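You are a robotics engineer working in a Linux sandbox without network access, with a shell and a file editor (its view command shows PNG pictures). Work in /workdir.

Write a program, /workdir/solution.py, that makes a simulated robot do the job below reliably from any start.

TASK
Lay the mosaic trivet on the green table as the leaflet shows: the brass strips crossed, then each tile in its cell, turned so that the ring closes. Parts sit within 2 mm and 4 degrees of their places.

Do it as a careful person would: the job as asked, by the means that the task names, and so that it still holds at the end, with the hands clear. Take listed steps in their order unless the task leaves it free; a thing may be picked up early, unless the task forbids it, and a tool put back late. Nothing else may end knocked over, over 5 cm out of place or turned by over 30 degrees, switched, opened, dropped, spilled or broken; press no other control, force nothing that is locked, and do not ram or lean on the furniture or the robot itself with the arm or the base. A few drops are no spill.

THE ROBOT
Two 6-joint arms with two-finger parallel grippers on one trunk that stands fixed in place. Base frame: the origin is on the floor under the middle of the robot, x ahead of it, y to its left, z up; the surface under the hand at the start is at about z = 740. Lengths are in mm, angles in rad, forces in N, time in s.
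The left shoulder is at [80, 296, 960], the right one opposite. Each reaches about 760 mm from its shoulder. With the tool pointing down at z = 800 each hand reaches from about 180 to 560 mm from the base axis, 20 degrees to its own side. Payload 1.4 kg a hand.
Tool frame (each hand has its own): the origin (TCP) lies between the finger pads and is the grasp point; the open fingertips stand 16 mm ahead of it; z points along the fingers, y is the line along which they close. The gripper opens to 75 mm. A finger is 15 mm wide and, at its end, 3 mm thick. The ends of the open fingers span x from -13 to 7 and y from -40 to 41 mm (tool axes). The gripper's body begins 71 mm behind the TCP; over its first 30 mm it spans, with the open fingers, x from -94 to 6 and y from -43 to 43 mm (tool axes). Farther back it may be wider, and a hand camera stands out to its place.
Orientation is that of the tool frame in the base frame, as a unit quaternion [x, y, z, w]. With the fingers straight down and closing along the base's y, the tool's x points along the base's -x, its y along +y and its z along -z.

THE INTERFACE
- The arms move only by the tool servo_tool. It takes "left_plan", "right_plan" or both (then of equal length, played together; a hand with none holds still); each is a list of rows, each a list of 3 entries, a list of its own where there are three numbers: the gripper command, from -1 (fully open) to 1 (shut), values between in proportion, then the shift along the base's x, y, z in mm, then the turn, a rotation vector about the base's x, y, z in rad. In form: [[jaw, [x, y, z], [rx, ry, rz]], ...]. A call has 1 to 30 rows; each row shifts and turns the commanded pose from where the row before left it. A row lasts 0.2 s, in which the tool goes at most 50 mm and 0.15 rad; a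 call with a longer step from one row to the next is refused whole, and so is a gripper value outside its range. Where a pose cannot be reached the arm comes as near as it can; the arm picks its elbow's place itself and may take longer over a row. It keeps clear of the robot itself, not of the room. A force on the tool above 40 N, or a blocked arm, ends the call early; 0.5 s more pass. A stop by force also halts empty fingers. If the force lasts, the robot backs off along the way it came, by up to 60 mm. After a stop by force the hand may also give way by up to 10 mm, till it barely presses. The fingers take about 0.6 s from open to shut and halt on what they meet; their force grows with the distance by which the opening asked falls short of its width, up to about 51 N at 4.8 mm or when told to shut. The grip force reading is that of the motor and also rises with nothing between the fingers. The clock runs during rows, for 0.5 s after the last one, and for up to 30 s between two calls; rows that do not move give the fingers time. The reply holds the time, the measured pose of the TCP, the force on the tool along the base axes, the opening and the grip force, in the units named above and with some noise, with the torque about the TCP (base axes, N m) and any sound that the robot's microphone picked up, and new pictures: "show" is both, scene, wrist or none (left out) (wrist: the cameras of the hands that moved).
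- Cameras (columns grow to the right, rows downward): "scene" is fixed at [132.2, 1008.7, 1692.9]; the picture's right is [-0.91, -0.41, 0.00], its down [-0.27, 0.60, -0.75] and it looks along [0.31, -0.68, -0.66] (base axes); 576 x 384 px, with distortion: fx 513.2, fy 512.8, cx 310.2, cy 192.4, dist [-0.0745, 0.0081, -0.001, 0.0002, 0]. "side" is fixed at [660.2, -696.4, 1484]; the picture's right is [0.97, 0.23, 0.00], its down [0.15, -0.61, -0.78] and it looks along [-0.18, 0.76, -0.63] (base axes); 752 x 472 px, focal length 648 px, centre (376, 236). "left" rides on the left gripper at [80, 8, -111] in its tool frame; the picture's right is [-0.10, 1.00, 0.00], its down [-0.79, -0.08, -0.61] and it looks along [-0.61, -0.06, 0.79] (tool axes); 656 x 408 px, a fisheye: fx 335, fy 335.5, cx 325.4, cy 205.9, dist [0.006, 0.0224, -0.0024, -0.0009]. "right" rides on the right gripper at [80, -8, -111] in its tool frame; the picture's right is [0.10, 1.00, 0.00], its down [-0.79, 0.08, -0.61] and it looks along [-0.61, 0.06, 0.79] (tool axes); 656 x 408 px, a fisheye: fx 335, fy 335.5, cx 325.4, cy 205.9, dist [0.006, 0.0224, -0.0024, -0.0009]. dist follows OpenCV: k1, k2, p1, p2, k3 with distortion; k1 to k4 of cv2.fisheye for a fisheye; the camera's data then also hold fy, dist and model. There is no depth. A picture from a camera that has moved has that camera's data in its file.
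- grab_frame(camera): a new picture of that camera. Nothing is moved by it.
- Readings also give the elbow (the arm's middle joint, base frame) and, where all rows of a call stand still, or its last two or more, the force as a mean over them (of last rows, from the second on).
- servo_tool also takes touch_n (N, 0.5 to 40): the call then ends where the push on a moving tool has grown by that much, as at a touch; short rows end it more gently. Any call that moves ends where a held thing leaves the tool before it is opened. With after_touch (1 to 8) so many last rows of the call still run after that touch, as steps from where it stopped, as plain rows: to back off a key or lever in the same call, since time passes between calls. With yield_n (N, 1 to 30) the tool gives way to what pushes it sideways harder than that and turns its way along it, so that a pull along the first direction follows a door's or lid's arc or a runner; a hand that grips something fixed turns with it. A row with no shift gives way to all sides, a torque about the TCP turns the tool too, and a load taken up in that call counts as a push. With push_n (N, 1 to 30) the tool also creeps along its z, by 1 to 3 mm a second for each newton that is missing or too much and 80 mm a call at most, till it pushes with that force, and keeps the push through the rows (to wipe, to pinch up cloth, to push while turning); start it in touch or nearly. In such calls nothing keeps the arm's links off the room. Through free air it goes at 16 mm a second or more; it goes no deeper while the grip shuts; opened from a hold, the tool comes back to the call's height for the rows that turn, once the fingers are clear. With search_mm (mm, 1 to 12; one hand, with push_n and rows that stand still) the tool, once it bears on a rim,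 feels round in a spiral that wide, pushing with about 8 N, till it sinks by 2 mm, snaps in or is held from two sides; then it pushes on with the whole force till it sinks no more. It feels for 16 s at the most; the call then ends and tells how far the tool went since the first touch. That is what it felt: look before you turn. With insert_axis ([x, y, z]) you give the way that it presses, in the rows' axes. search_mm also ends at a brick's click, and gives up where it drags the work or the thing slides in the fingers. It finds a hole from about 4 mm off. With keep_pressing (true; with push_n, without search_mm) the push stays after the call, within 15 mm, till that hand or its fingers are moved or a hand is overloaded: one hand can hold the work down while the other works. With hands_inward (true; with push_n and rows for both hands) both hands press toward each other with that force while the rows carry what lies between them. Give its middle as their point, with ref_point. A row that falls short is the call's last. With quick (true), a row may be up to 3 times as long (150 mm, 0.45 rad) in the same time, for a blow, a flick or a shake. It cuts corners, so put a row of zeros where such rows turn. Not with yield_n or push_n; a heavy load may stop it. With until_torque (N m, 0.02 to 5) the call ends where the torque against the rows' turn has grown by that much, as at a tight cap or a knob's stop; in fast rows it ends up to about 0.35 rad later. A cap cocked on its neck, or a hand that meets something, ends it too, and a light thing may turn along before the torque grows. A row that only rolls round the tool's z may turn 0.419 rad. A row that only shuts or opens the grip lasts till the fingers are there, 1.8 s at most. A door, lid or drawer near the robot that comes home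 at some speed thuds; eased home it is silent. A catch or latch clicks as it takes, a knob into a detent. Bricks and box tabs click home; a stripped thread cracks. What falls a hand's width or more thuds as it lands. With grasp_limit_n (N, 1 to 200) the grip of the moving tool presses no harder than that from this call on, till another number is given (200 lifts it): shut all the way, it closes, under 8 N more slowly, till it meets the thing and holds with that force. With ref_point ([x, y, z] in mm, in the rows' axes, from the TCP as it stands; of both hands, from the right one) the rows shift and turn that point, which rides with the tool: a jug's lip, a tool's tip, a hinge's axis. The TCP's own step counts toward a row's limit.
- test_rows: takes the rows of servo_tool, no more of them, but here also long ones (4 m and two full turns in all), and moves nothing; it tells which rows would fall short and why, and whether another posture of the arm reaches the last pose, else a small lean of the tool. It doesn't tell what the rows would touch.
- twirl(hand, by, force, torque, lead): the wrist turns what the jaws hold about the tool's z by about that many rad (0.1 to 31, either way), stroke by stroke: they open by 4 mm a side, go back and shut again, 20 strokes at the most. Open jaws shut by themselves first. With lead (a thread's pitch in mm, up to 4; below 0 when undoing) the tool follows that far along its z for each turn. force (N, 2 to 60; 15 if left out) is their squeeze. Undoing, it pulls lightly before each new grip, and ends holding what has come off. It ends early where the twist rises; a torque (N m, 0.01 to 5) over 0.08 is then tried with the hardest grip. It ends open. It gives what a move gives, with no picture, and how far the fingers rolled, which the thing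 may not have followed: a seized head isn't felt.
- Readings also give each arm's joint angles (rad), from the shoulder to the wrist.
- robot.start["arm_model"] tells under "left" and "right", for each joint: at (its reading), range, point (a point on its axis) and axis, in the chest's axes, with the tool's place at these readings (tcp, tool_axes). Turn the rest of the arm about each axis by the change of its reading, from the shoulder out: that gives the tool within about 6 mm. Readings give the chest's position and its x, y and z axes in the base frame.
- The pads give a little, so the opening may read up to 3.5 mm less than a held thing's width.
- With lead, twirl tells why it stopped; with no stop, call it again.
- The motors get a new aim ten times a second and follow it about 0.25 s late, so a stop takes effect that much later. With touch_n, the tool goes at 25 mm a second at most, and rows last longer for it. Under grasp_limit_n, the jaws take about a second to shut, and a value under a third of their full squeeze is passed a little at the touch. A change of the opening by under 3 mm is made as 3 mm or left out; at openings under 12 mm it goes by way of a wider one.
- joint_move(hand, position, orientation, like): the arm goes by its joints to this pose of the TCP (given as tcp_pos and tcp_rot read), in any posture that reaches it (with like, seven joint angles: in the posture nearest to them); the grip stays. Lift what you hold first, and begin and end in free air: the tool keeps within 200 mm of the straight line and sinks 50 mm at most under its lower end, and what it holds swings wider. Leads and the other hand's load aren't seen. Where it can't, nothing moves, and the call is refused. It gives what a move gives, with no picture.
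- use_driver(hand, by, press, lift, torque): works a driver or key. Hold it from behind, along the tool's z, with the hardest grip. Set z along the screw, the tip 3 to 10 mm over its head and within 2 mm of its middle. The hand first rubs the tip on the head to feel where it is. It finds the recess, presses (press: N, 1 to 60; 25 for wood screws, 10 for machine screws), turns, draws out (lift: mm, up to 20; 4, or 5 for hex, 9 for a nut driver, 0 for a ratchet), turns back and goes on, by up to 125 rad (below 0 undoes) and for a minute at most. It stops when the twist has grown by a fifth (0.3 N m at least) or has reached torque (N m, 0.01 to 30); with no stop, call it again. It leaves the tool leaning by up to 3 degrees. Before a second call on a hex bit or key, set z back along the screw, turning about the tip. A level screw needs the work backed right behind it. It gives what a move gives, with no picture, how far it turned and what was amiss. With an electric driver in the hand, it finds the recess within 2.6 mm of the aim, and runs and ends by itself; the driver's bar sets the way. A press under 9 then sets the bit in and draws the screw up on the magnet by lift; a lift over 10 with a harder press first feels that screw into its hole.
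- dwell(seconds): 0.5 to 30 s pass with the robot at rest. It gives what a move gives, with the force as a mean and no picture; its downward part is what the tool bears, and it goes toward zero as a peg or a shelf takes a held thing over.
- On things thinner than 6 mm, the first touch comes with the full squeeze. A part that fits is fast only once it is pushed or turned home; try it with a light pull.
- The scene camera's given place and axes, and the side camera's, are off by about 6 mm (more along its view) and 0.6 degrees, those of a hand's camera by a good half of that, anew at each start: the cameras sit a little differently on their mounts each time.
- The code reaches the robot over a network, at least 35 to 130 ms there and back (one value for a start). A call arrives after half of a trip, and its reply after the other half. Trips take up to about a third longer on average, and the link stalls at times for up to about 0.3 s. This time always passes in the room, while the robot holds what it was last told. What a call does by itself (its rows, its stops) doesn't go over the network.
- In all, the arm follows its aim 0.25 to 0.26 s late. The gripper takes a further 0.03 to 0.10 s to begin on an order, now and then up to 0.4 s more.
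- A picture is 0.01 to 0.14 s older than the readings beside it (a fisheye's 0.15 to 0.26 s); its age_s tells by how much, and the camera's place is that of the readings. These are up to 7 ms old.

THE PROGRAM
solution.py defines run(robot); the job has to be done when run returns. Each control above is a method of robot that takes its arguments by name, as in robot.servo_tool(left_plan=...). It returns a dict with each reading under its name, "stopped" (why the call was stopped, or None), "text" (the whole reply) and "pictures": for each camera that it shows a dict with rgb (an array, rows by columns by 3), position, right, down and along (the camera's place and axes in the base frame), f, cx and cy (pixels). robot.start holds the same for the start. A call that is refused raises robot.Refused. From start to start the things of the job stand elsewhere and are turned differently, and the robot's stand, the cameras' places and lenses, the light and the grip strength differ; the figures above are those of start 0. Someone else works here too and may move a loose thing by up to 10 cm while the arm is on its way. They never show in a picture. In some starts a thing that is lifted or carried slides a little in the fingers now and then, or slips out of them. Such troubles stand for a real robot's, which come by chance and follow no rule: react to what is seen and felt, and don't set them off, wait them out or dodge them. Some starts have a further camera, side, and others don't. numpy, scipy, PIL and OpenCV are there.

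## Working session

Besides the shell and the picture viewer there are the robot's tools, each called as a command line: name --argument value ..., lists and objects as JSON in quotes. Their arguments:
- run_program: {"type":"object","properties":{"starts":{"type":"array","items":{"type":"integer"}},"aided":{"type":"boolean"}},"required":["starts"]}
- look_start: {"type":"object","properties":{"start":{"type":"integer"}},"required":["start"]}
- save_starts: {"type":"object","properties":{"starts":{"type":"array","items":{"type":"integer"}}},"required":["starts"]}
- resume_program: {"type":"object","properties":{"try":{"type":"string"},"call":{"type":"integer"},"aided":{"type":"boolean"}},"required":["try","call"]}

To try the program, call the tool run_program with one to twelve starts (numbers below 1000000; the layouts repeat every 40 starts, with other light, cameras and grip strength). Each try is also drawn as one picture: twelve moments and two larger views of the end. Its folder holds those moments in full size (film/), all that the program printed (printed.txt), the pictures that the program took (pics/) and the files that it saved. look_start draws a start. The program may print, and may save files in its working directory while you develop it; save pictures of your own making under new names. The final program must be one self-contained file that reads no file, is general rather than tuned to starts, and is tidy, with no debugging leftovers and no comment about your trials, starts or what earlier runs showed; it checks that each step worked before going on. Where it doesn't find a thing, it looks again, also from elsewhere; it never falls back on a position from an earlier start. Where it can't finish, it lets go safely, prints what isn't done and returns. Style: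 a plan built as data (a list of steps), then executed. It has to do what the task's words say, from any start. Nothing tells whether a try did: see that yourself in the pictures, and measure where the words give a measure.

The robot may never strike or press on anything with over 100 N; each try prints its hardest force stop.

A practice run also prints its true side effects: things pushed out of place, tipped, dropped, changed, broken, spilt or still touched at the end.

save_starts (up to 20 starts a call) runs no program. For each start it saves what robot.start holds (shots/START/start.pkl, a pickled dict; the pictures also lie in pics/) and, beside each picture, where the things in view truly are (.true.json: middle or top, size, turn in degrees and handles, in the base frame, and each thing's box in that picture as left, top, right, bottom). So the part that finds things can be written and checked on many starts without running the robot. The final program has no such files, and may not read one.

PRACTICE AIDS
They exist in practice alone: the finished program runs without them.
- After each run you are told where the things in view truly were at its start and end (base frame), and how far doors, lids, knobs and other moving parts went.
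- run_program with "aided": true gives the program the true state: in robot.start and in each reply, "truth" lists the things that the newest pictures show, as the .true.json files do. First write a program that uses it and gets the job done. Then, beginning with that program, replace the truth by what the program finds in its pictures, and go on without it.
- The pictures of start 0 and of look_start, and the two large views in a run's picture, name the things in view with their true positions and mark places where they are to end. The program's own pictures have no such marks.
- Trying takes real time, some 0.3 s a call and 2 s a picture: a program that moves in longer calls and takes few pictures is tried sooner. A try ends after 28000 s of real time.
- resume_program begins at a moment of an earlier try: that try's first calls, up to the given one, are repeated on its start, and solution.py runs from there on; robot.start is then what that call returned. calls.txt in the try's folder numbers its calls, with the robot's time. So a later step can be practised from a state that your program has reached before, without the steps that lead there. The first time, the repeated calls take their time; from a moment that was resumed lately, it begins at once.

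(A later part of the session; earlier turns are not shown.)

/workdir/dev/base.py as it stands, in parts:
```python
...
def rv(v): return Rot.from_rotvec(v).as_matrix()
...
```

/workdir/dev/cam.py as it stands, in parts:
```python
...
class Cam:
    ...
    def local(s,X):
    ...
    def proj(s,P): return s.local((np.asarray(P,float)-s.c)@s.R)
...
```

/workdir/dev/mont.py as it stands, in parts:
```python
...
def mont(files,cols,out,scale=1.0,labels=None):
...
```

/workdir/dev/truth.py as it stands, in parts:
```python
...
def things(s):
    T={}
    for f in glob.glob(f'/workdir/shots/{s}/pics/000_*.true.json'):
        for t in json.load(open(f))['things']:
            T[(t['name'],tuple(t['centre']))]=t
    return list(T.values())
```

run_program --starts '[0,5,7,12,16,19,20,23,25,26]' --aided true

```text
start 0: the program ran to its end; ended at 13 s after 6 calls; force stops 0; side effects: none; picture: runs/009_start0/film.png
truly, at the start (base frame, mm): brass strip middle [508.0, -23.0, 753.0], turned 1.0 degrees; brass strip middle [509.0, -59.0, 753.0], turned 1.0 degrees; brass strip middle [510.0, -95.0, 753.0], turned 1.0 degrees; brass strip middle [510.0, -131.0, 753.0], turned 1.0 degrees; blue mosaic tile middle [422.0, -195.0, 746.0], turned -80.0 degrees; orange mosaic tile middle [400.0, 41.0, 746.0], turned -178.0 degrees; green mosaic tile middle [649.0, 255.0, 746.0], turned 33.0 degrees; red mosaic tile middle [663.0, -105.0, 746.0], turned -116.0 degrees; black mosaic tile middle [453.0, 336.0, 746.0], turned -44.0 degrees; teal mosaic tile middle [364.0, 220.0, 746.0], turned 168.0 degrees; yellow mosaic tile middle [677.0, -22.0, 746.0], turned 170.0 degrees; purple mosaic tile middle [654.0, 413.0, 746.0], turned 131.0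 degrees; brown mosaic tile middle [545.0, 398.0, 746.0], turned 56.0 degrees; amber carafe middle [470.0, -280.0, 774.0], turned -90.0 degrees; walnut ring middle [510.0, -404.0, 745.0], turned -86.0 degrees; trivet frame middle [555.0, 110.0, 751.0], turned -90.0 degrees
truly, at the end (base frame, mm): brass strip middle [508.0, -23.0, 753.0], turned 1.0 degrees; brass strip middle [509.0, -59.0, 753.0], turned 1.0 degrees; brass strip middle [510.0, -95.0, 753.0], turned 1.0 degrees; brass strip middle [510.0, -131.0, 753.0], turned 1.0 degrees; blue mosaic tile middle [422.0, -195.0, 746.0], turned -80.0 degrees; orange mosaic tile middle [400.0, 41.0, 746.0], turned -178.0 degrees; green mosaic tile middle [649.0, 255.0, 746.0], turned 33.0 degrees; red mosaic tile middle [663.0, -105.0, 746.0], turned -116.0 degrees; black mosaic tile middle [453.0, 336.0, 746.0], turned -44.0 degrees; teal mosaic tile middle [364.0, 220.0, 746.0], turned 168.0 degrees; yellow mosaic tile middle [677.0, -22.0, 746.0], turned 170.0 degrees; purple mosaic tile middle [654.0, 413.0, 746.0], turned 131.0 degrees; brown mosaic tile middle [545.0, 398.0, 746.0], turned 56.0 degrees; amber carafe middle [470.0, -280.0, 774.0], turned -90.0 degrees; walnut ring middle [510.0, -404.0, 745.0], turned -86.0 degrees; trivet frame middle [555.0, 110.0, 751.0], turned -90.0 degrees

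start 5: the program ran to its end; ended at 13 s after 6 calls; force stops 0; side effects: none; picture: runs/009_start5/film.png
truly, at the start (base frame, mm): 
truly, at the end (base frame, mm):

start 7: the program ran to its end; ended at 13 s after 6 calls; force stops 0; side effects: none; picture: runs/009_start7/film.png
truly, at the start (base frame, mm): brass strip middle [503.0, -210.0, 745.0], turned -175.0 degrees; brass strip middle [498.0, -419.0, 745.0], turned -3.0 degrees; brass strip middle [457.0, -334.0, 753.0], turned -1.0 degrees; brass strip middle [456.0, -370.0, 753.0], turned -1.0 degrees; blue mosaic tile middle [717.0, -267.0, 746.0], turned 1.0 degrees; orange mosaic tile middle [631.0, 96.0, 746.0], turned 42.0 degrees; green mosaic tile middle [479.0, 180.0, 746.0], turned -23.0 degrees; red mosaic tile middle [631.0, -287.0, 746.0], turned 5.0 degrees; black mosaic tile middle [353.0, -71.0, 746.0], turned 48.0 degrees; teal mosaic tile middle [711.0, -33.0, 746.0], turned -87.0 degrees; yellow mosaic tile middle [709.0, -190.0, 746.0], turned -173.0 degrees; purple mosaic tile middle [391.0, 78.0, 746.0], turned -150.0 degrees; brown mosaic tile middle [507.0, 79.0, 746.0], turned 102.0 degrees; strip holder middle [457.0, -316.0, 747.0], turned -91.0 degrees; trivet frame middle [554.0, -90.0, 751.0], turned -90.0 degrees; amber carafe middle [470.0, -480.0, 774.0], turned -90.0 degrees
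truly, at the end (base frame, mm): brass strip middle [503.0, -210.0, 745.0], turned -175.0 degrees; brass strip middle [498.0, -419.0, 745.0], turned -3.0 degrees; brass strip middle [457.0, -334.0, 753.0], turned -1.0 degrees; brass strip middle [456.0, -370.0, 753.0], turned -1.0 degrees; blue mosaic tile middle [717.0, -267.0, 746.0], turned 1.0 degrees; orange mosaic tile middle [631.0, 96.0, 746.0], turned 42.0 degrees; green mosaic tile middle [479.0, 180.0, 746.0], turned -23.0 degrees; red mosaic tile middle [631.0, -287.0, 746.0], turned 5.0 degrees; black mosaic tile middle [353.0, -71.0, 746.0], turned 48.0 degrees; teal mosaic tile middle [711.0, -33.0, 746.0], turned -87.0 degrees; yellow mosaic tile middle [709.0, -190.0, 746.0], turned -173.0 degrees; purple mosaic tile middle [391.0, 78.0, 746.0], turned -150.0 degrees; brown mosaic tile middle [507.0, 79.0, 746.0], turned 102.0 degrees; strip holder middle [457.0, -316.0, 747.0], turned -91.0 degrees; amber carafe middle [470.0, -480.0, 774.0], turned -90.0 degrees; grounds glass middle [565.0, -480.0, 774.0], turned -90.0 degrees

start 12: the program ran to its end; ended at 14 s after 6 calls; force stops 0; side effects: none; picture: runs/009_start12/film.png
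truly, at the start (base frame, mm): 
truly, at the end (base frame, mm):

start 16: the program ran to its end; ended at 12 s after 6 calls; force stops 0; side effects: none; picture: runs/009_start16/film.png
truly, at the start (base frame, mm): 
truly, at the end (base frame, mm):

start 19: the program ran to its end; ended at 13 s after 6 calls; force stops 0; side effects: none; picture: runs/009_start19/film.png
truly, at the start (base frame, mm): brass strip middle [367.0, -212.0, 752.0], turned 175.0 degrees; brass strip middle [443.0, -253.0, 753.0], turned -3.0 degrees; brass strip middle [441.0, -289.0, 753.0], turned -3.0 degrees; brass strip middle [439.0, -325.0, 753.0], turned -3.0 degrees; blue mosaic tile middle [593.0, -299.0, 746.0], turned 66.0 degrees; orange mosaic tile middle [397.0, 160.0, 746.0], turned -8.0 degrees; green mosaic tile middle [520.0, 122.0, 746.0], turned -164.0 degrees; red mosaic tile middle [681.0, -384.0, 746.0], turned -69.0 degrees; black mosaic tile middle [684.0, 77.0, 746.0], turned 139.0 degrees; teal mosaic tile middle [479.0, 230.0, 746.0], turned 90.0 degrees; yellow mosaic tile middle [687.0, -253.0, 746.0], turned 29.0 degrees; purple mosaic tile middle [349.0, -37.0, 746.0], turned -61.0 degrees; brown mosaic tile middle [653.0, 186.0, 746.0], turned -117.0 degrees; amber carafe middle [470.0, -480.0, 774.0], turned -90.0 degrees; strip holder middle [442.0, -271.0, 747.0], turned -93.0 degrees; walnut ring middle [510.0, -604.0, 745.0], turned -86.0 degrees
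truly, at the end (base frame, mm): brass strip middle [367.0, -212.0, 752.0], turned 175.0 degrees; brass strip middle [443.0, -253.0, 753.0], turned -3.0 degrees; brass strip middle [441.0, -289.0, 753.0], turned -3.0 degrees; brass strip middle [439.0, -325.0, 753.0], turned -3.0 degrees; blue mosaic tile middle [593.0, -299.0, 746.0], turned 66.0 degrees; orange mosaic tile middle [397.0, 160.0, 746.0], turned -8.0 degrees; green mosaic tile middle [520.0, 122.0, 746.0], turned -164.0 degrees; red mosaic tile middle [681.0, -384.0, 746.0], turned -69.0 degrees; black mosaic tile middle [684.0, 77.0, 746.0], turned 139.0 degrees; teal mosaic tile middle [479.0, 230.0, 746.0], turned 90.0 degrees; yellow mosaic tile middle [687.0, -253.0, 746.0], turned 29.0 degrees; purple mosaic tile middle [349.0, -37.0, 746.0], turned -61.0 degrees; brown mosaic tile middle [653.0, 186.0, 746.0], turned -117.0 degrees; strip holder middle [442.0, -271.0, 747.0], turned -93.0 degrees; amber carafe middle [470.0, -480.0, 774.0], turned -90.0 degrees; grounds glass middle [565.0, -480.0, 774.0], turned -90.0 degrees

start 20: the program ran to its end; ended at 14 s after 6 calls; force stops 0; side effects: none; picture: runs/009_start20/film.png
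truly, at the start (base frame, mm): brass strip middle [371.0, -142.0, 741.0], turned -137.0 degrees; brass strip middle [428.0, -306.0, 745.0], turned 2.0 degrees; brass strip middle [488.0, -209.0, 753.0], turned 8.0 degrees; brass strip middle [493.0, -245.0, 753.0], turned 8.0 degrees; blue mosaic tile middle [665.0, 107.0, 746.0], turned 76.0 degrees; orange mosaic tile middle [576.0, 265.0, 746.0], turned -63.0 degrees; green mosaic tile middle [335.0, 123.0, 746.0], turned 38.0 degrees; red mosaic tile middle [621.0, -282.0, 746.0], turned -87.0 degrees; black mosaic tile middle [663.0, 260.0, 746.0], turned -68.0 degrees; teal mosaic tile middle [532.0, 155.0, 746.0], turned 170.0 degrees; yellow mosaic tile middle [642.0, -178.0, 746.0], turned 144.0 degrees; purple mosaic tile middle [310.0, 262.0, 746.0], turned 24.0 degrees; brown mosaic tile middle [434.0, 196.0, 746.0], turned 174.0 degrees; amber carafe middle [420.0, -380.0, 774.0], turned -90.0 degrees; walnut ring middle [460.0, -504.0, 745.0], turned -86.0 degrees; trivet frame middle [505.0, 10.0, 751.0], turned -90.0 degrees
truly, at the end (base frame, mm): brass strip middle [371.0, -142.0, 741.0], turned -137.0 degrees; brass strip middle [428.0, -306.0, 745.0], turned 2.0 degrees; brass strip middle [488.0, -209.0, 753.0], turned 8.0 degrees; brass strip middle [493.0, -245.0, 753.0], turned 8.0 degrees; blue mosaic tile middle [665.0, 107.0, 746.0], turned 76.0 degrees; orange mosaic tile middle [576.0, 265.0, 746.0], turned -63.0 degrees; green mosaic tile middle [335.0, 123.0, 746.0], turned 38.0 degrees; red mosaic tile middle [621.0, -282.0, 746.0], turned -87.0 degrees; black mosaic tile middle [663.0, 260.0, 746.0], turned -68.0 degrees; teal mosaic tile middle [532.0, 155.0, 746.0], turned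 170.0 degrees; yellow mosaic tile middle [642.0, -178.0, 746.0], turned 144.0 degrees; purple mosaic tile middle [310.0, 262.0, 746.0], turned 24.0 degrees; brown mosaic tile middle [434.0, 196.0, 746.0], turned 174.0 degrees; amber carafe middle [420.0, -380.0, 774.0], turned -90.0 degrees; grounds glass middle [515.0, -380.0, 774.0], turned -90.0 degrees; trivet frame middle [505.0, 10.0, 751.0], turned -90.0 degrees

start 23: the program ran to its end; ended at 12 s after 6 calls; force stops 0; side effects: none; picture: runs/009_start23/film.png
truly, at the start (base frame, mm): 
truly, at the end (base frame, mm):

start 25: the program ran to its end; ended at 14 s after 6 calls; force stops 0; side effects: none; picture: runs/009_start25/film.png
truly, at the start (base frame, mm): 
truly, at the end (base frame, mm):

start 26: the program ran to its end; ended at 14 s after 6 calls; force stops 0; side effects: none; picture: runs/009_start26/film.png
truly, at the start (base frame, mm): brass strip middle [481.0, -185.0, 753.0], turned 0.0 degrees; brass strip middle [259.0, -72.0, 745.0], turned 74.0 degrees; brass strip middle [481.0, -257.0, 753.0], turned 0.0 degrees; brass strip middle [480.0, -293.0, 753.0], turned 0.0 degrees; blue mosaic tile middle [647.0, -163.0, 746.0], turned -96.0 degrees; orange mosaic tile middle [517.0, 240.0, 746.0], turned 0.0 degrees; green mosaic tile middle [410.0, 215.0, 746.0], turned 6.0 degrees; red mosaic tile middle [647.0, -297.0, 746.0], turned -28.0 degrees; black mosaic tile middle [544.0, 315.0, 746.0], turned 33.0 degrees; teal mosaic tile middle [752.0, 282.0, 746.0], turned -175.0 degrees; yellow mosaic tile middle [657.0, -56.0, 746.0], turned 154.0 degrees; purple mosaic tile middle [636.0, 172.0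, 746.0], turned -160.0 degrees; brown mosaic tile middle [327.0, 145.0, 746.0], turned 110.0 degrees; amber carafe middle [420.0, -380.0, 774.0], turned -90.0 degrees; walnut ring middle [460.0, -504.0, 745.0], turned -86.0 degrees; grounds glass middle [515.0, -380.0, 774.0], turned -90.0 degrees
truly, at the end (base frame, mm): brass strip middle [481.0, -185.0, 753.0], turned 0.0 degrees; brass strip middle [259.0, -72.0, 745.0], turned 74.0 degrees; brass strip middle [481.0, -257.0, 753.0], turned 0.0 degrees; brass strip middle [480.0, -293.0, 753.0], turned 0.0 degrees; blue mosaic tile middle [647.0, -163.0, 746.0], turned -96.0 degrees; orange mosaic tile middle [517.0, 240.0, 746.0], turned 0.0 degrees; green mosaic tile middle [410.0, 215.0, 746.0], turned 6.0 degrees; red mosaic tile middle [647.0, -297.0, 746.0], turned -28.0 degrees; black mosaic tile middle [544.0, 315.0, 746.0], turned 33.0 degrees; teal mosaic tile middle [752.0, 282.0, 746.0], turned -175.0 degrees; yellow mosaic tile middle [657.0, -56.0, 746.0], turned 154.0 degrees; purple mosaic tile middle [636.0, 172.0, 746.0], turned -160.0 degrees; brown mosaic tile middle [327.0, 145.0, 746.0], turned 110.0 degrees; amber carafe middle [420.0, -380.0, 774.0], turned -90.0 degrees; trivet frame middle [505.0, 10.0, 751.0], turned -90.0 degrees; grounds glass middle [515.0, -380.0, 774.0], turned -90.0 degrees
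```

```bash
cd /workdir; python3 -c "
import sys;sys.path.insert(0,'dev')
from mont import *
import pickle
log=pickle.load(open('runs/009_start20/log.pkl','rb'))
mont([l[2]['pictures'][h]['rgb'][...,::-1] for h in ('left','right') for l in log[1:]],3,'view/a.png')
"
```

```text
(no output)
```

View /workdir/view/a.png

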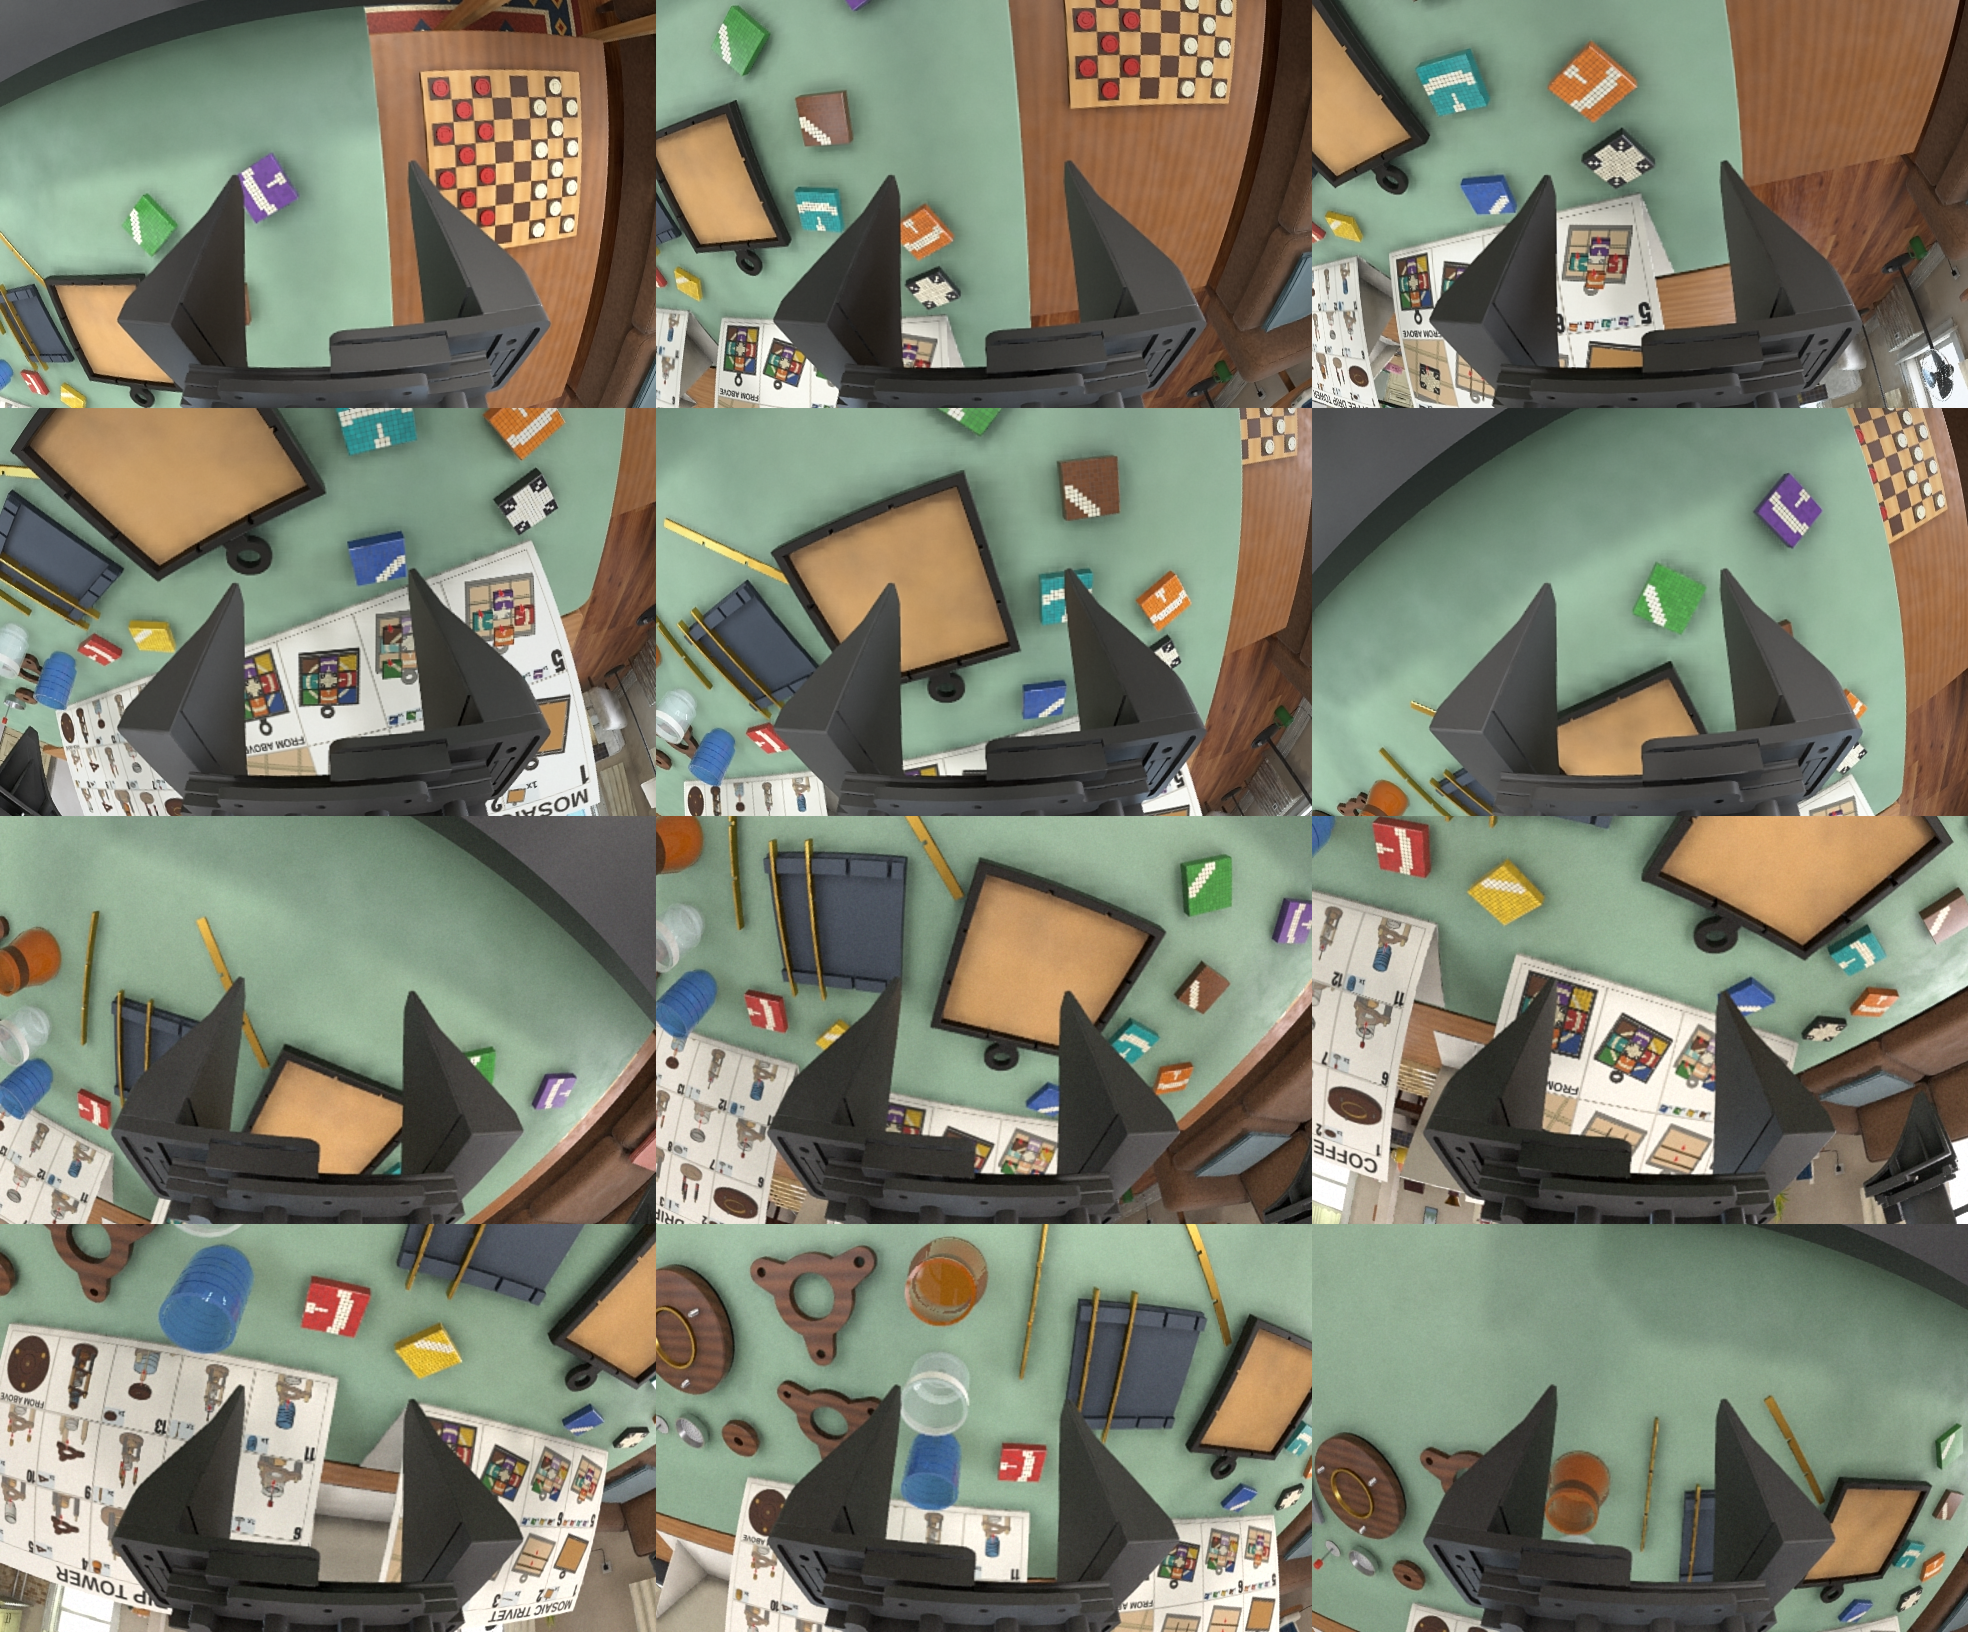

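```bash
cd /workdir; cat > dev/fing.py <<'EOF'
import sys;sys.path.insert(0,'/workdir/dev')
from base import *;from cam import *;from mont import *
from scipy.ndimage import map_coordinates,gaussian_filter1d
from scipy.optimize import least_squares
np.set_printoptions(suppress=True,linewidth=200,precision=2)
def toolcam(r,h):
    c=Cam(r['pictures'][h]);R=Rot.from_quat(r[h+'_tcp_rot']).as_matrix()
    c.c=R.T@(c.c-np.array(r[h+'_tcp_pos']));c.R=R.T@c.R;return c
if __name__=='__main__':
    for h in('left','right'):
        cs=[]
        for s in (0,5,7,12,16,19,20):
            for l in pickle.load(open(f'runs/009_start{s}/log.pkl','rb'))[1:]: cs.append(toolcam(l[2],h))
        print(h,np.mean([c.c for c in cs],0),np.std([c.c for c in cs],0));print(np.round(np.mean([c.R for c in cs],0),5).tolist(),np.std([c.R for c in cs],0).max())
    log=pickle.load(open('runs/008_start18/log.pkl','rb'))
    c=toolcam(log[21][2],'right')
    z=lambda x,y,o:np.array([(x+.5)/2.6-.5+100,(y-o+.5)/2.6-.5+140])
    V={'A':[(493,565),(699,581),(362,1076),(826,1114)],'A2':[(504,566),(686,581),(372,1077),(814,1114)],'B':[(440,658),(752,680),(284,1170),(898,1216)],
       'C':[(252,862),(948,912),(90,1338),(1104,1428)],'G':[(222,945),(964,965),(36,1432),(1120,1476)],'D':[(503,605),(676,615),(376,1112),(800,1150)],'E':[(467,968),(670,980),(337,1474),(795,1500)]}
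    for k,v in V.items():
        def res(x):
            o=[]
            for (u,off,w,sg) in zip(v,(520,520,1040,1040),(29.9,29.9,75.1,75.1),(-1,1,-1,1)):
                o.append(c.proj([x[0],x[3]+sg*(w/2+x[1]),x[2]])-z(*u,off))
            return np.concatenate(o)
        s=least_squares(res,[0,0,0,0.]);print(k,s.x,abs(s.fun).max())
EOF
python3 dev/fing.py
```

```text
left [  80.49    7.93 -110.15] [0.35 0.25 0.17]
[[-0.09769, -0.7872, -0.60891], [0.99522, -0.07749, -0.05948], [-0.00036, -0.61181, 0.791]] 0.0015207294026141557
right [  80.28   -8.11 -111.17] [0.63 0.7  0.26]
[[0.09721, -0.78718, -0.60902], [0.99526, 0.07641, 0.0601], [-0.00077, -0.61197, 0.79088]] 0.001168812180969557
A [ 8.46  2.5  16.06  1.23] 0.2827808058673895
A2 [ 8.55  0.41 15.63  0.99] 0.2018917736533581
B [  9.96   7.   -13.86   0.82] 1.1533571581877595
C [  5.98  26.08 -49.47   3.03] 7.841651529860087
G [  7.57  24.76 -61.28   1.48] 3.611174193272518
D [ 0.54  0.15 16.79  0.88] 0.818637618143498
E [-44.4    2.47 -27.09   1.5 ] 0.48315507625358123
```

```bash
cd /workdir; cat > dev/fing2.py <<'EOF'
from fing import *
RM={'left':[[-0.0977,-0.7872,-0.6089],[0.9952,-0.077,-0.0598],[0,-0.6118,0.791]],'right':[[0.0977,-0.7872,-0.6089],[0.9952,0.077,0.0598],[0,-0.6118,0.791]]}
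def orth(R):
    u,_,v=np.linalg.svd(np.array(R));return u@v
obs=[];keys=[]
def add(key,r,h):
    if key not in keys: keys.append(key)
    c=Cam(r['pictures'][h]);c.R=orth(RM[h]);c.c=np.array([80,8 if h=='left' else -8,-111.])
    obs.append(dict(k=keys.index(key),c=c,w=r[h+'_width'],im=c.rgb.astype(float).mean(2)))
log=pickle.load(open('runs/008_start18/log.pkl','rb'))
for i in(9,13,17,19,20,21,22,23,24): add((18,'right'),log[i][2],'right')
log=pickle.load(open('runs/006_start0/log.pkl','rb'))
for i in range(75,81): add((0,'left'),log[i][2],'left')
for s in range(30):
    st=pickle.load(open(f'shots/{s}/start.pkl','rb'))
    for h in('left','right'): add((s,h),st,h)
for s in (0,5,7,12,16,19,20,23,25,26):
    for l in pickle.load(open(f'runs/009_start{s}/log.pkl','rb'))[1::2]:
        for h in('left','right'):
            if l[0]!='start': add((s,h),l[2],h)
V=np.array([[8.5,2.5,16],[8.5,0.3,16],[10,7,-14],[8,26,-50],[0.5,0,16],[-44,2,-27.]])
SEG=[(1,0,[.5]),(0,2,np.linspace(.08,.9,14)),(2,3,np.linspace(.08,.8,14)),(5,4,np.linspace(.25,.95,24))]
def pts(V,w):
    P=[];T=[]
    for sg in(1,-1):
        for a,b,ts in SEG:
            if a==5 and w<20: continue
            for t in ts:
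                P.append((V[a]+(V[b]-V[a])*t+[0,w/2,0])*[1,sg,1]);T.append((V[b]-V[a])*[1,sg,1]*sg)
    return np.array(P),np.array(T)/np.linalg.norm(T,axis=1)[:,None]
def pr(o,m,P): return o['c'].local((P-o['c'].c-m[:3])@rv(m[3:]/1000)@o['c'].R)
def meas(o,m,L):
    P,T=pts(V,o['w']);u=pr(o,m,P);t=pr(o,m,P+T)-u;t/=np.linalg.norm(t,axis=1)[:,None];n=np.c_[t[:,1],-t[:,0]]
    s=np.arange(-L-3,L+3.01,.5)
    G=u[:,None,None]+s[None,:,None,None]*n[:,None,None]+np.arange(-1,1.1)[None,None,:,None]*t[:,None,None]
    pf=map_coordinates(o['im'],[G[...,1],G[...,0]],order=1,mode='nearest').mean(2)
    g=gaussian_filter1d(pf,1.5,axis=1,order=1)[:,5:-5];s=s[5:-5]
    j=np.clip(g.argmax(1),1,len(s)-2);i=np.arange(len(g));a,b,c=g[i,j-1],g[i,j],g[i,j+1]
    off=s[j]+.25*(a-c)/np.minimum(a-2*b+c,-1e-6)
    o['m']=(u+off[:,None]*n,n,(b>5)&(b>=a)&(b>=c))
def res(o,V,m):
    u,n,ok=o['m'];return ((pr(o,m,pts(V,o['w'])[0])-u)*n).sum(1)[ok]
M=np.zeros((len(keys),6));V0=V.copy()
for L in(20,16,10,6,4,3,2,2):
    for o in obs: meas(o,M[o['k']],L)
    for it in range(3):
        n=18+M.size;sg=np.r_[np.full(18,3. if L<8 else .05),np.tile([2.5,2.5,2.5,4,4,4],len(keys))]
        H=np.diag(1/sg**2);b=-H@np.r_[(V-V0).ravel(),M.ravel()]
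        for o in obs:
            m=M[o['k']];e=res(o,V,m);J=np.zeros((len(e),24))
            for a in range(24):
                d=np.zeros(24);d[a]=.01;J[:,a]=(res(o,V+d[:18].reshape(6,3),m+d[18:])-e)/.01
            w=1/(L/4)**2/(1+(e/(L/6))**2);ix=np.r_[:18,18+6*o['k']:24+6*o['k']]
            H[np.ix_(ix,ix)]+=J.T@(J*w[:,None]);b[ix]-=J.T@(w*e);o['e']=e
        s=np.linalg.solve(H,b);V=V+s[:18].reshape(6,3);M+=s[18:].reshape(-1,6)
    print(L,np.median(abs(np.concatenate([o['e'] for o in obs]))))
print(V);print(M[:8]);print(np.sqrt(np.diag(np.linalg.inv(H)))[18:42]*.4)
for h in('left','right'):
    i=[j for j,k in enumerate(keys) if k[1]==h];print(h,M[i].mean(0),M[i].std(0),abs(M[i]).max(0))
print([round(float(np.median(abs(o['e']))),2) for o in obs][:60])
pickle.dump((V,keys,M),open('dev/fing.pkl','wb'))
EOF
cd dev && sed -i 's/^from fing import \*/from fing import *\nimport os;os.chdir("\/workdir")/' fing2.py && time python3 fing2.py
```

```text
20 0.6958425912575237
16 0.4147501512804747
10 0.2972088980435518
6 0.1575474598142833
4 0.13607098720573954
3 0.12697754113906853
2 0.1175716136810892
2 0.11219241025524451
[[  6.31   2.59  15.39]
 [  6.19   1.24  14.96]
 [  6.25   7.45 -11.93]
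 [  6.43  23.66 -51.27]
 [  7.94  -0.65  30.18]
 [-54.81   1.78 -40.13]]
[[-1.56 -0.81 -0.97 -2.29 -0.91  0.65]
 [-2.21 -2.47  2.07  3.87  5.23 -5.02]
 [ 3.19 -0.96  1.48  1.   -3.29  1.02]
 [-5.47  0.28  6.61 -2.28 -8.31  1.57]
 [ 1.94  4.2   0.22 -3.28  2.57  0.33]
 [ 4.23 -4.65 -2.47  3.21 -1.56 -0.01]
 [-3.2  -3.01 -1.61 -2.67 -4.93  2.89]
 [ 2.03  0.46 -3.54  1.11  6.59 -1.06]]
[0.13 0.05 0.13 0.24 0.43 0.33 0.13 0.05 0.13 0.23 0.4  0.32 0.14 0.15 0.14 0.5  0.51 0.88 0.15 0.21 0.16 0.8  0.83 1.33]
left [-0.3   0.2   0.97 -0.71 -0.11 -0.39] [3.01 1.96 3.65 2.87 3.02 2.07] [5.47 4.65 8.87 6.1  8.31 5.02]
right [ 0.6  -0.25 -0.98 -1.24  0.19  0.38] [2.83 2.7  3.22 3.01 3.03 2.02] [6.18 6.15 7.13 9.15 6.64 3.38]
[0.19, 0.16, 0.13, 2.24, 0.07, 0.14, 0.12, 0.19, 0.13, 0.32, 0.08, 0.16, 0.19, 0.17, 0.14, 0.16, 0.08, 0.1, 0.2, 0.08, 0.09, 0.11, 0.1, 0.07, 0.11, 0.1, 0.09, 0.09, 0.1, 0.07, 0.13, 0.09, 0.12, 0.1, 0.11, 0.14, 0.09, 0.11, 0.12, 0.1, 0.09, 0.13, 0.14, 0.06, 0.1, 0.13, 0.08, 0.06, 0.18, 0.14, 0.09, 0.1, 0.12, 0.06, 0.11, 0.11, 0.12, 0.09, 0.1, 0.06]
real	1m15.191s
user	1m14.393s
sys	0m0.944s
```

```bash
cd /workdir; cat > dev/t.py <<'EOF'
import sys;sys.path.insert(0,'/workdir/dev')
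from base import *;from cam import *;from mont import *;from truth import *
best={}
for run,s in [('004_start0',0),('009_start20',20),('009_start26',26),('009_start19',19),('009_start7',7),('009_start0',0)]:
    T=[t for t in things(s) if 'tile' in t['name']]
    for l in pickle.load(open(f'runs/{run}/log.pkl','rb'))[1:]:
        for h,p in l[2].get('pictures',{}).items():
            if h not in('left','right'): continue
            c=Cam(p)
            for t in T:
                P=np.array(t['centre'],float);P[2]=753;u=c.proj(P);d=np.linalg.norm(P-c.c)
                if 60<u[0]<600 and 50<u[1]<125:
                    sc=d**2/(c.c[2]-753)
                    if sc<best.get(t['name'],[1e9])[0]: best[t['name']]=(sc,c,P,t)
ims=[];lab=[]
for n,(sc,c,P,t) in best.items():
    yaw=[v for k,v in t.items() if 'turn' in k or 'yaw' in k][0]
    g=np.arange(-45,45,.2);X,Y=np.meshgrid(g,-g);R=rv([0,0,np.radians(yaw)])
    u=c.proj(np.stack([X,Y,0*X],-1)@R.T+P).astype(np.float32)
    ims.append(cv2.remap(c.rgb[...,::-1],u[...,0],u[...,1],cv2.INTER_CUBIC));lab.append(n+' %d'%sc)
mont(ims,3,'view/a.png',labels=lab);print(t)
EOF
python3 dev/t.py
```

```text
{'name': 'purple mosaic tile', 'centre': [310.0, 262.0, 746.0], 'size': [50.0, 50.0, 13.0], 'yaw': 24.0, 'tilt': 0, 'foot_top_z': [740.0, 753.0], 'box': [394, 30, 462, 102]}
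```

View /workdir/view/a.png

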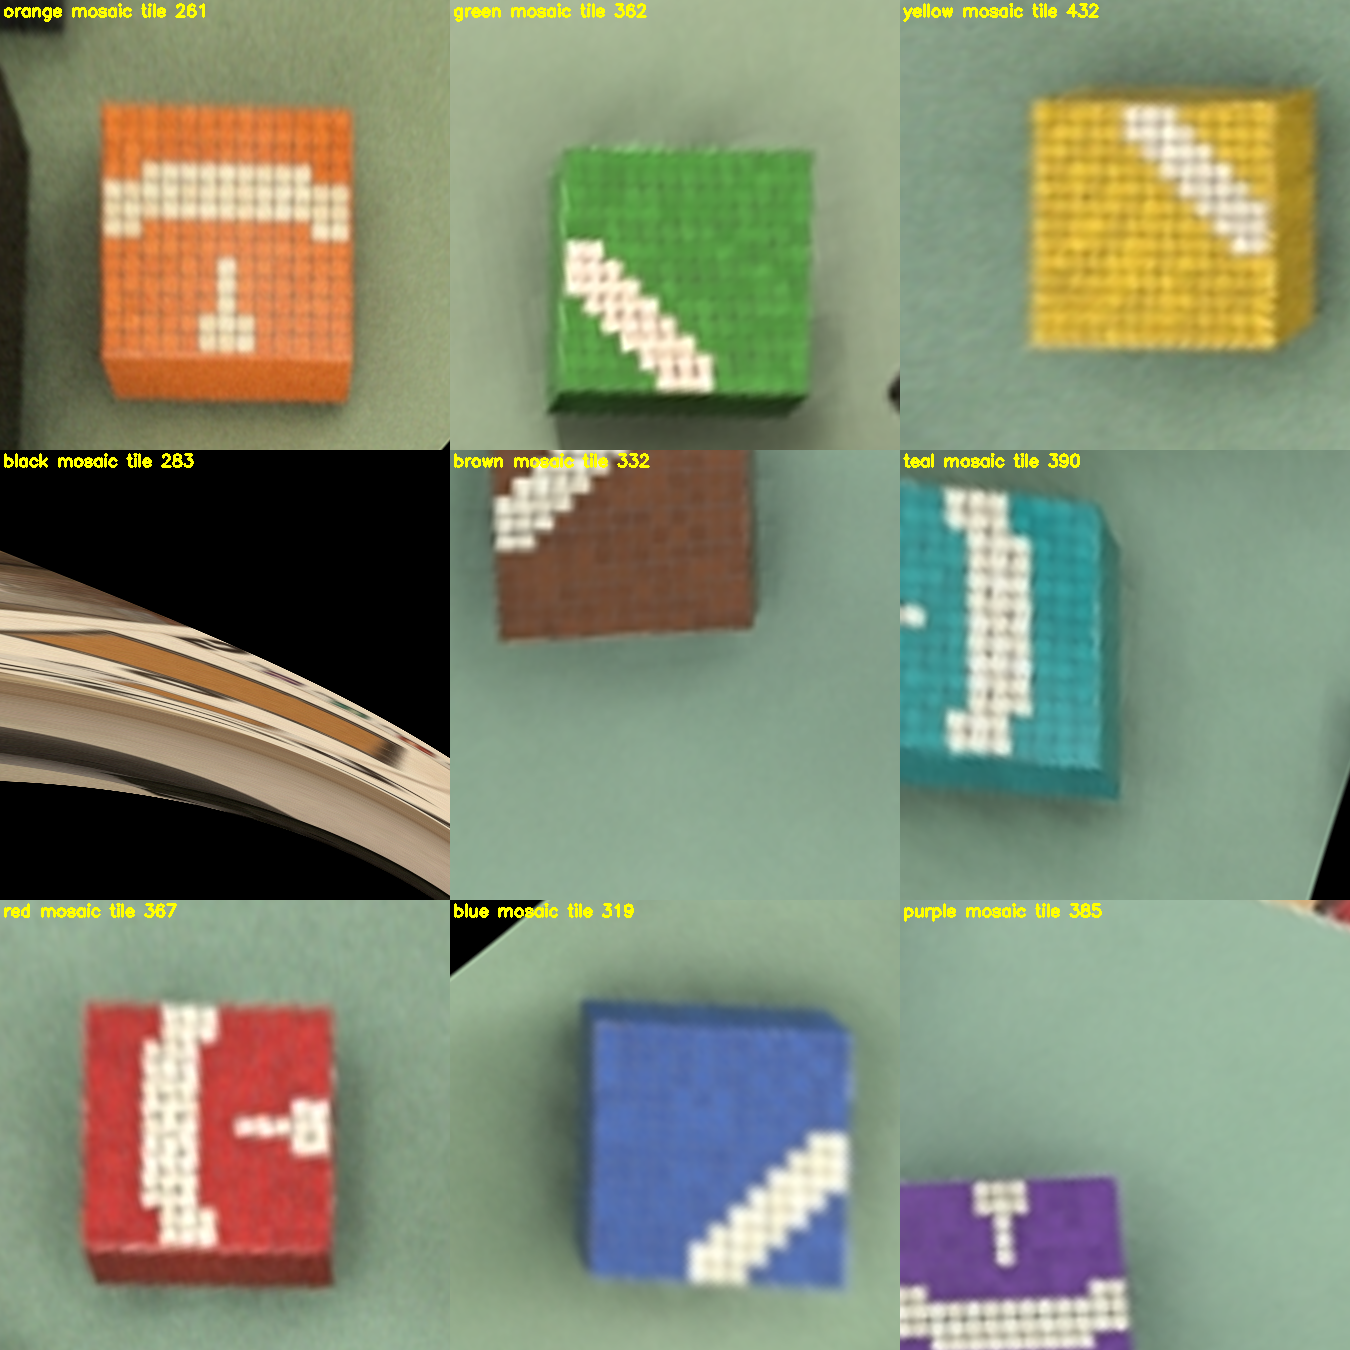

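```bash
cd /workdir; python3 - <<'EOF'
import sys;sys.path.insert(0,'/workdir/dev')
from base import *;from cam import *;from mont import *
log=pickle.load(open('runs/008_start18/log.pkl','rb'))
ims=[]
for i,uv in[(26,(335,122)),(25,None),(38,None)]:
    if 'right' not in log[i][2]['pictures']: continue
    c=Cam(log[i][2]['pictures']['right']);P=c.hit(np.array(uv,float),756)
    g=np.arange(-36,36,.12);X,Y=np.meshgrid(g,-g);R=rv([0,0,np.radians(29)])
    u=c.proj(np.stack([X,Y,0*X],-1)@R.T+P).astype(np.float32)
    ims.append(cv2.remap(c.rgb[...,::-1],u[...,0],u[...,1],cv2.INTER_CUBIC))
im=pickle.load(open('runs/009_start20/log.pkl','rb'))[3][2]['pictures']['left']['rgb'][110:210,255:355,::-1]
ims.append(cv2.resize(im,None,fx=6,fy=6,interpolation=cv2.INTER_CUBIC))
mont(ims,2,'view/a.png')
EOF
```

```text
(no output)
```

View /workdir/view/a.png

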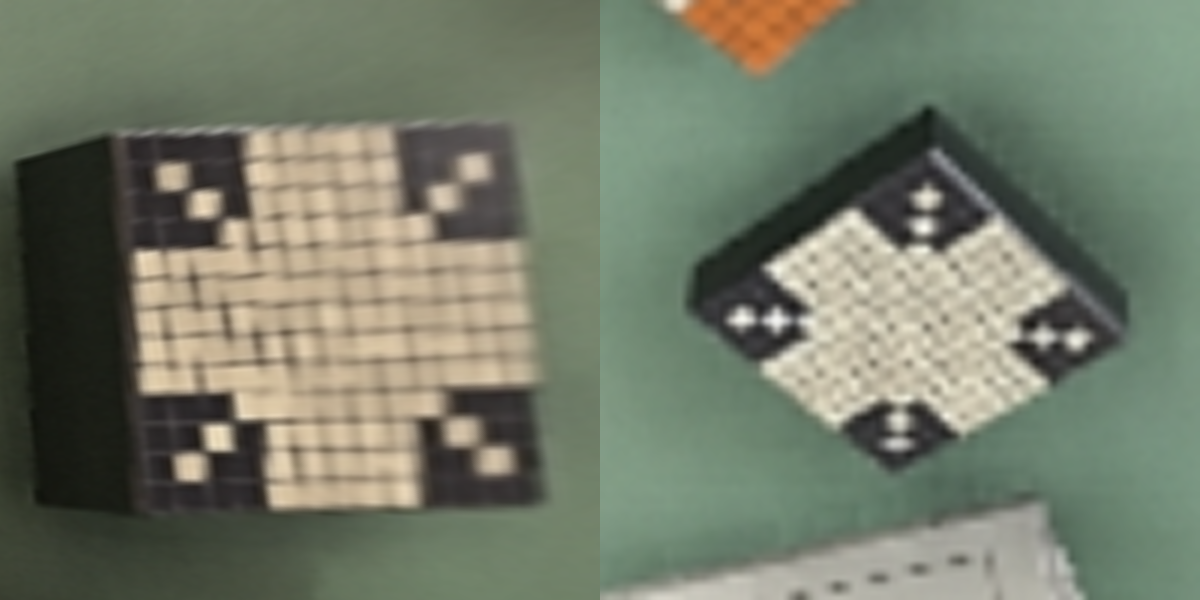

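```bash
mkdir -p /workdir/src; cd /workdir; python3 - <<'EOF'
import sys;sys.path.insert(0,'/workdir/dev')
from base import *;from cam import *;from mont import *
np.set_printoptions(suppress=True,linewidth=200,precision=2)
for s in (0,5,7,12,16,19,20,23,25,26):
    log=pickle.load(open(f'runs/009_start{s}/log.pkl','rb'))
    for h in('left','right'):
        o=[]
        for l in log[1:]:
            im=l[2]['pictures'][h]['rgb'].astype(float)[::3,::3].reshape(-1,3)
            m=(im[:,1]>im[:,0]*1.04)&(im[:,1]>im[:,2]*1.03)&(im[:,1]<im[:,0]*1.6)&(im[:,1]>70)
            o.append(np.median(im[m],0).astype(int))
        print(s,h,*o)
ims=[]
for s in (5,7,12,16,19,23,25,26,0):
    log=pickle.load(open(f'runs/009_start{s}/log.pkl','rb'))
    ims.append(log[2][2]['pictures']['right']['rgb'][...,::-1])
mont(ims,3,'view/a.png',labels=(5,7,12,16,19,23,25,26,0))
EOF
```

```text
0 left [138 148 110] [141 153 114] [143 153 113] [139 150 109] [139 150 112] [138 149 111]
0 right [141 161 128] [132 150 118] [126 143 110] [126 145 111] [129 147 116] [129 147 117]
5 left [178 193 148] [155 170 130] [132 150 118] [115 130 104] [121 136 108] [147 163 126]
5 right [115 132 106] [121 140 112] [113 130 103] [110 127 101] [104 122  97] [101 118  94]
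7 left [168 184 150] [189 207 169] [191 210 170] [160 175 142] [145 159 128] [155 170 137]
7 right [141 162 130] [150 173 140] [137 156 126] [137 157 125] [128 149 117] [145 167 133]
12 left [150 176 146] [155 180 149] [143 167 138] [156 181 149] [170 197 162] [146 169 141]
12 right [136 156 131] [141 161 135] [139 159 134] [165 188 158] [145 165 140] [146 167 141]
16 left [136 152 120] [158 177 139] [166 186 146] [167 186 148] [159 177 141] [167 186 149]
16 right [151 181 149] [155 185 154] [154 184 152] [144 172 142] [174 207 172] [169 203 169]
19 left [150 182 151] [152 184 153] [138 167 139] [146 176 146] [140 170 141] [150 182 152]
19 right [166 193 160] [154 179 149] [154 179 148] [149 173 143] [144 168 137] [153 179 148]
20 left [141 171 149] [137 166 143] [133 160 138] [129 155 134] [141 170 147] [134 162 142]
20 right [139 163 141] [137 160 137] [137 161 137] [137 161 137] [146 171 147] [132 155 133]
23 left [ 94 113  88] [132 153 118] [122 141 108] [ 90 108  83] [ 94 113  87] [ 96 116  90]
23 right [124 146 115] [128 151 117] [116 137 106] [106 125  96] [124 147 114] [118 140 109]
25 left [124 143 113] [145 167 132] [121 139 108] [124 142 112] [130 150 119] [114 132 104]
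25 right [118 139 111] [139 164 131] [130 153 121] [126 146 116] [109 127 102] [150 174 142]
26 left [132 149 115] [136 154 117] [130 147 112] [125 141 107] [128 144 110] [130 146 111]
26 right [141 167 136] [154 182 146] [141 167 133] [144 170 136] [155 183 147] [157 186 150]
```

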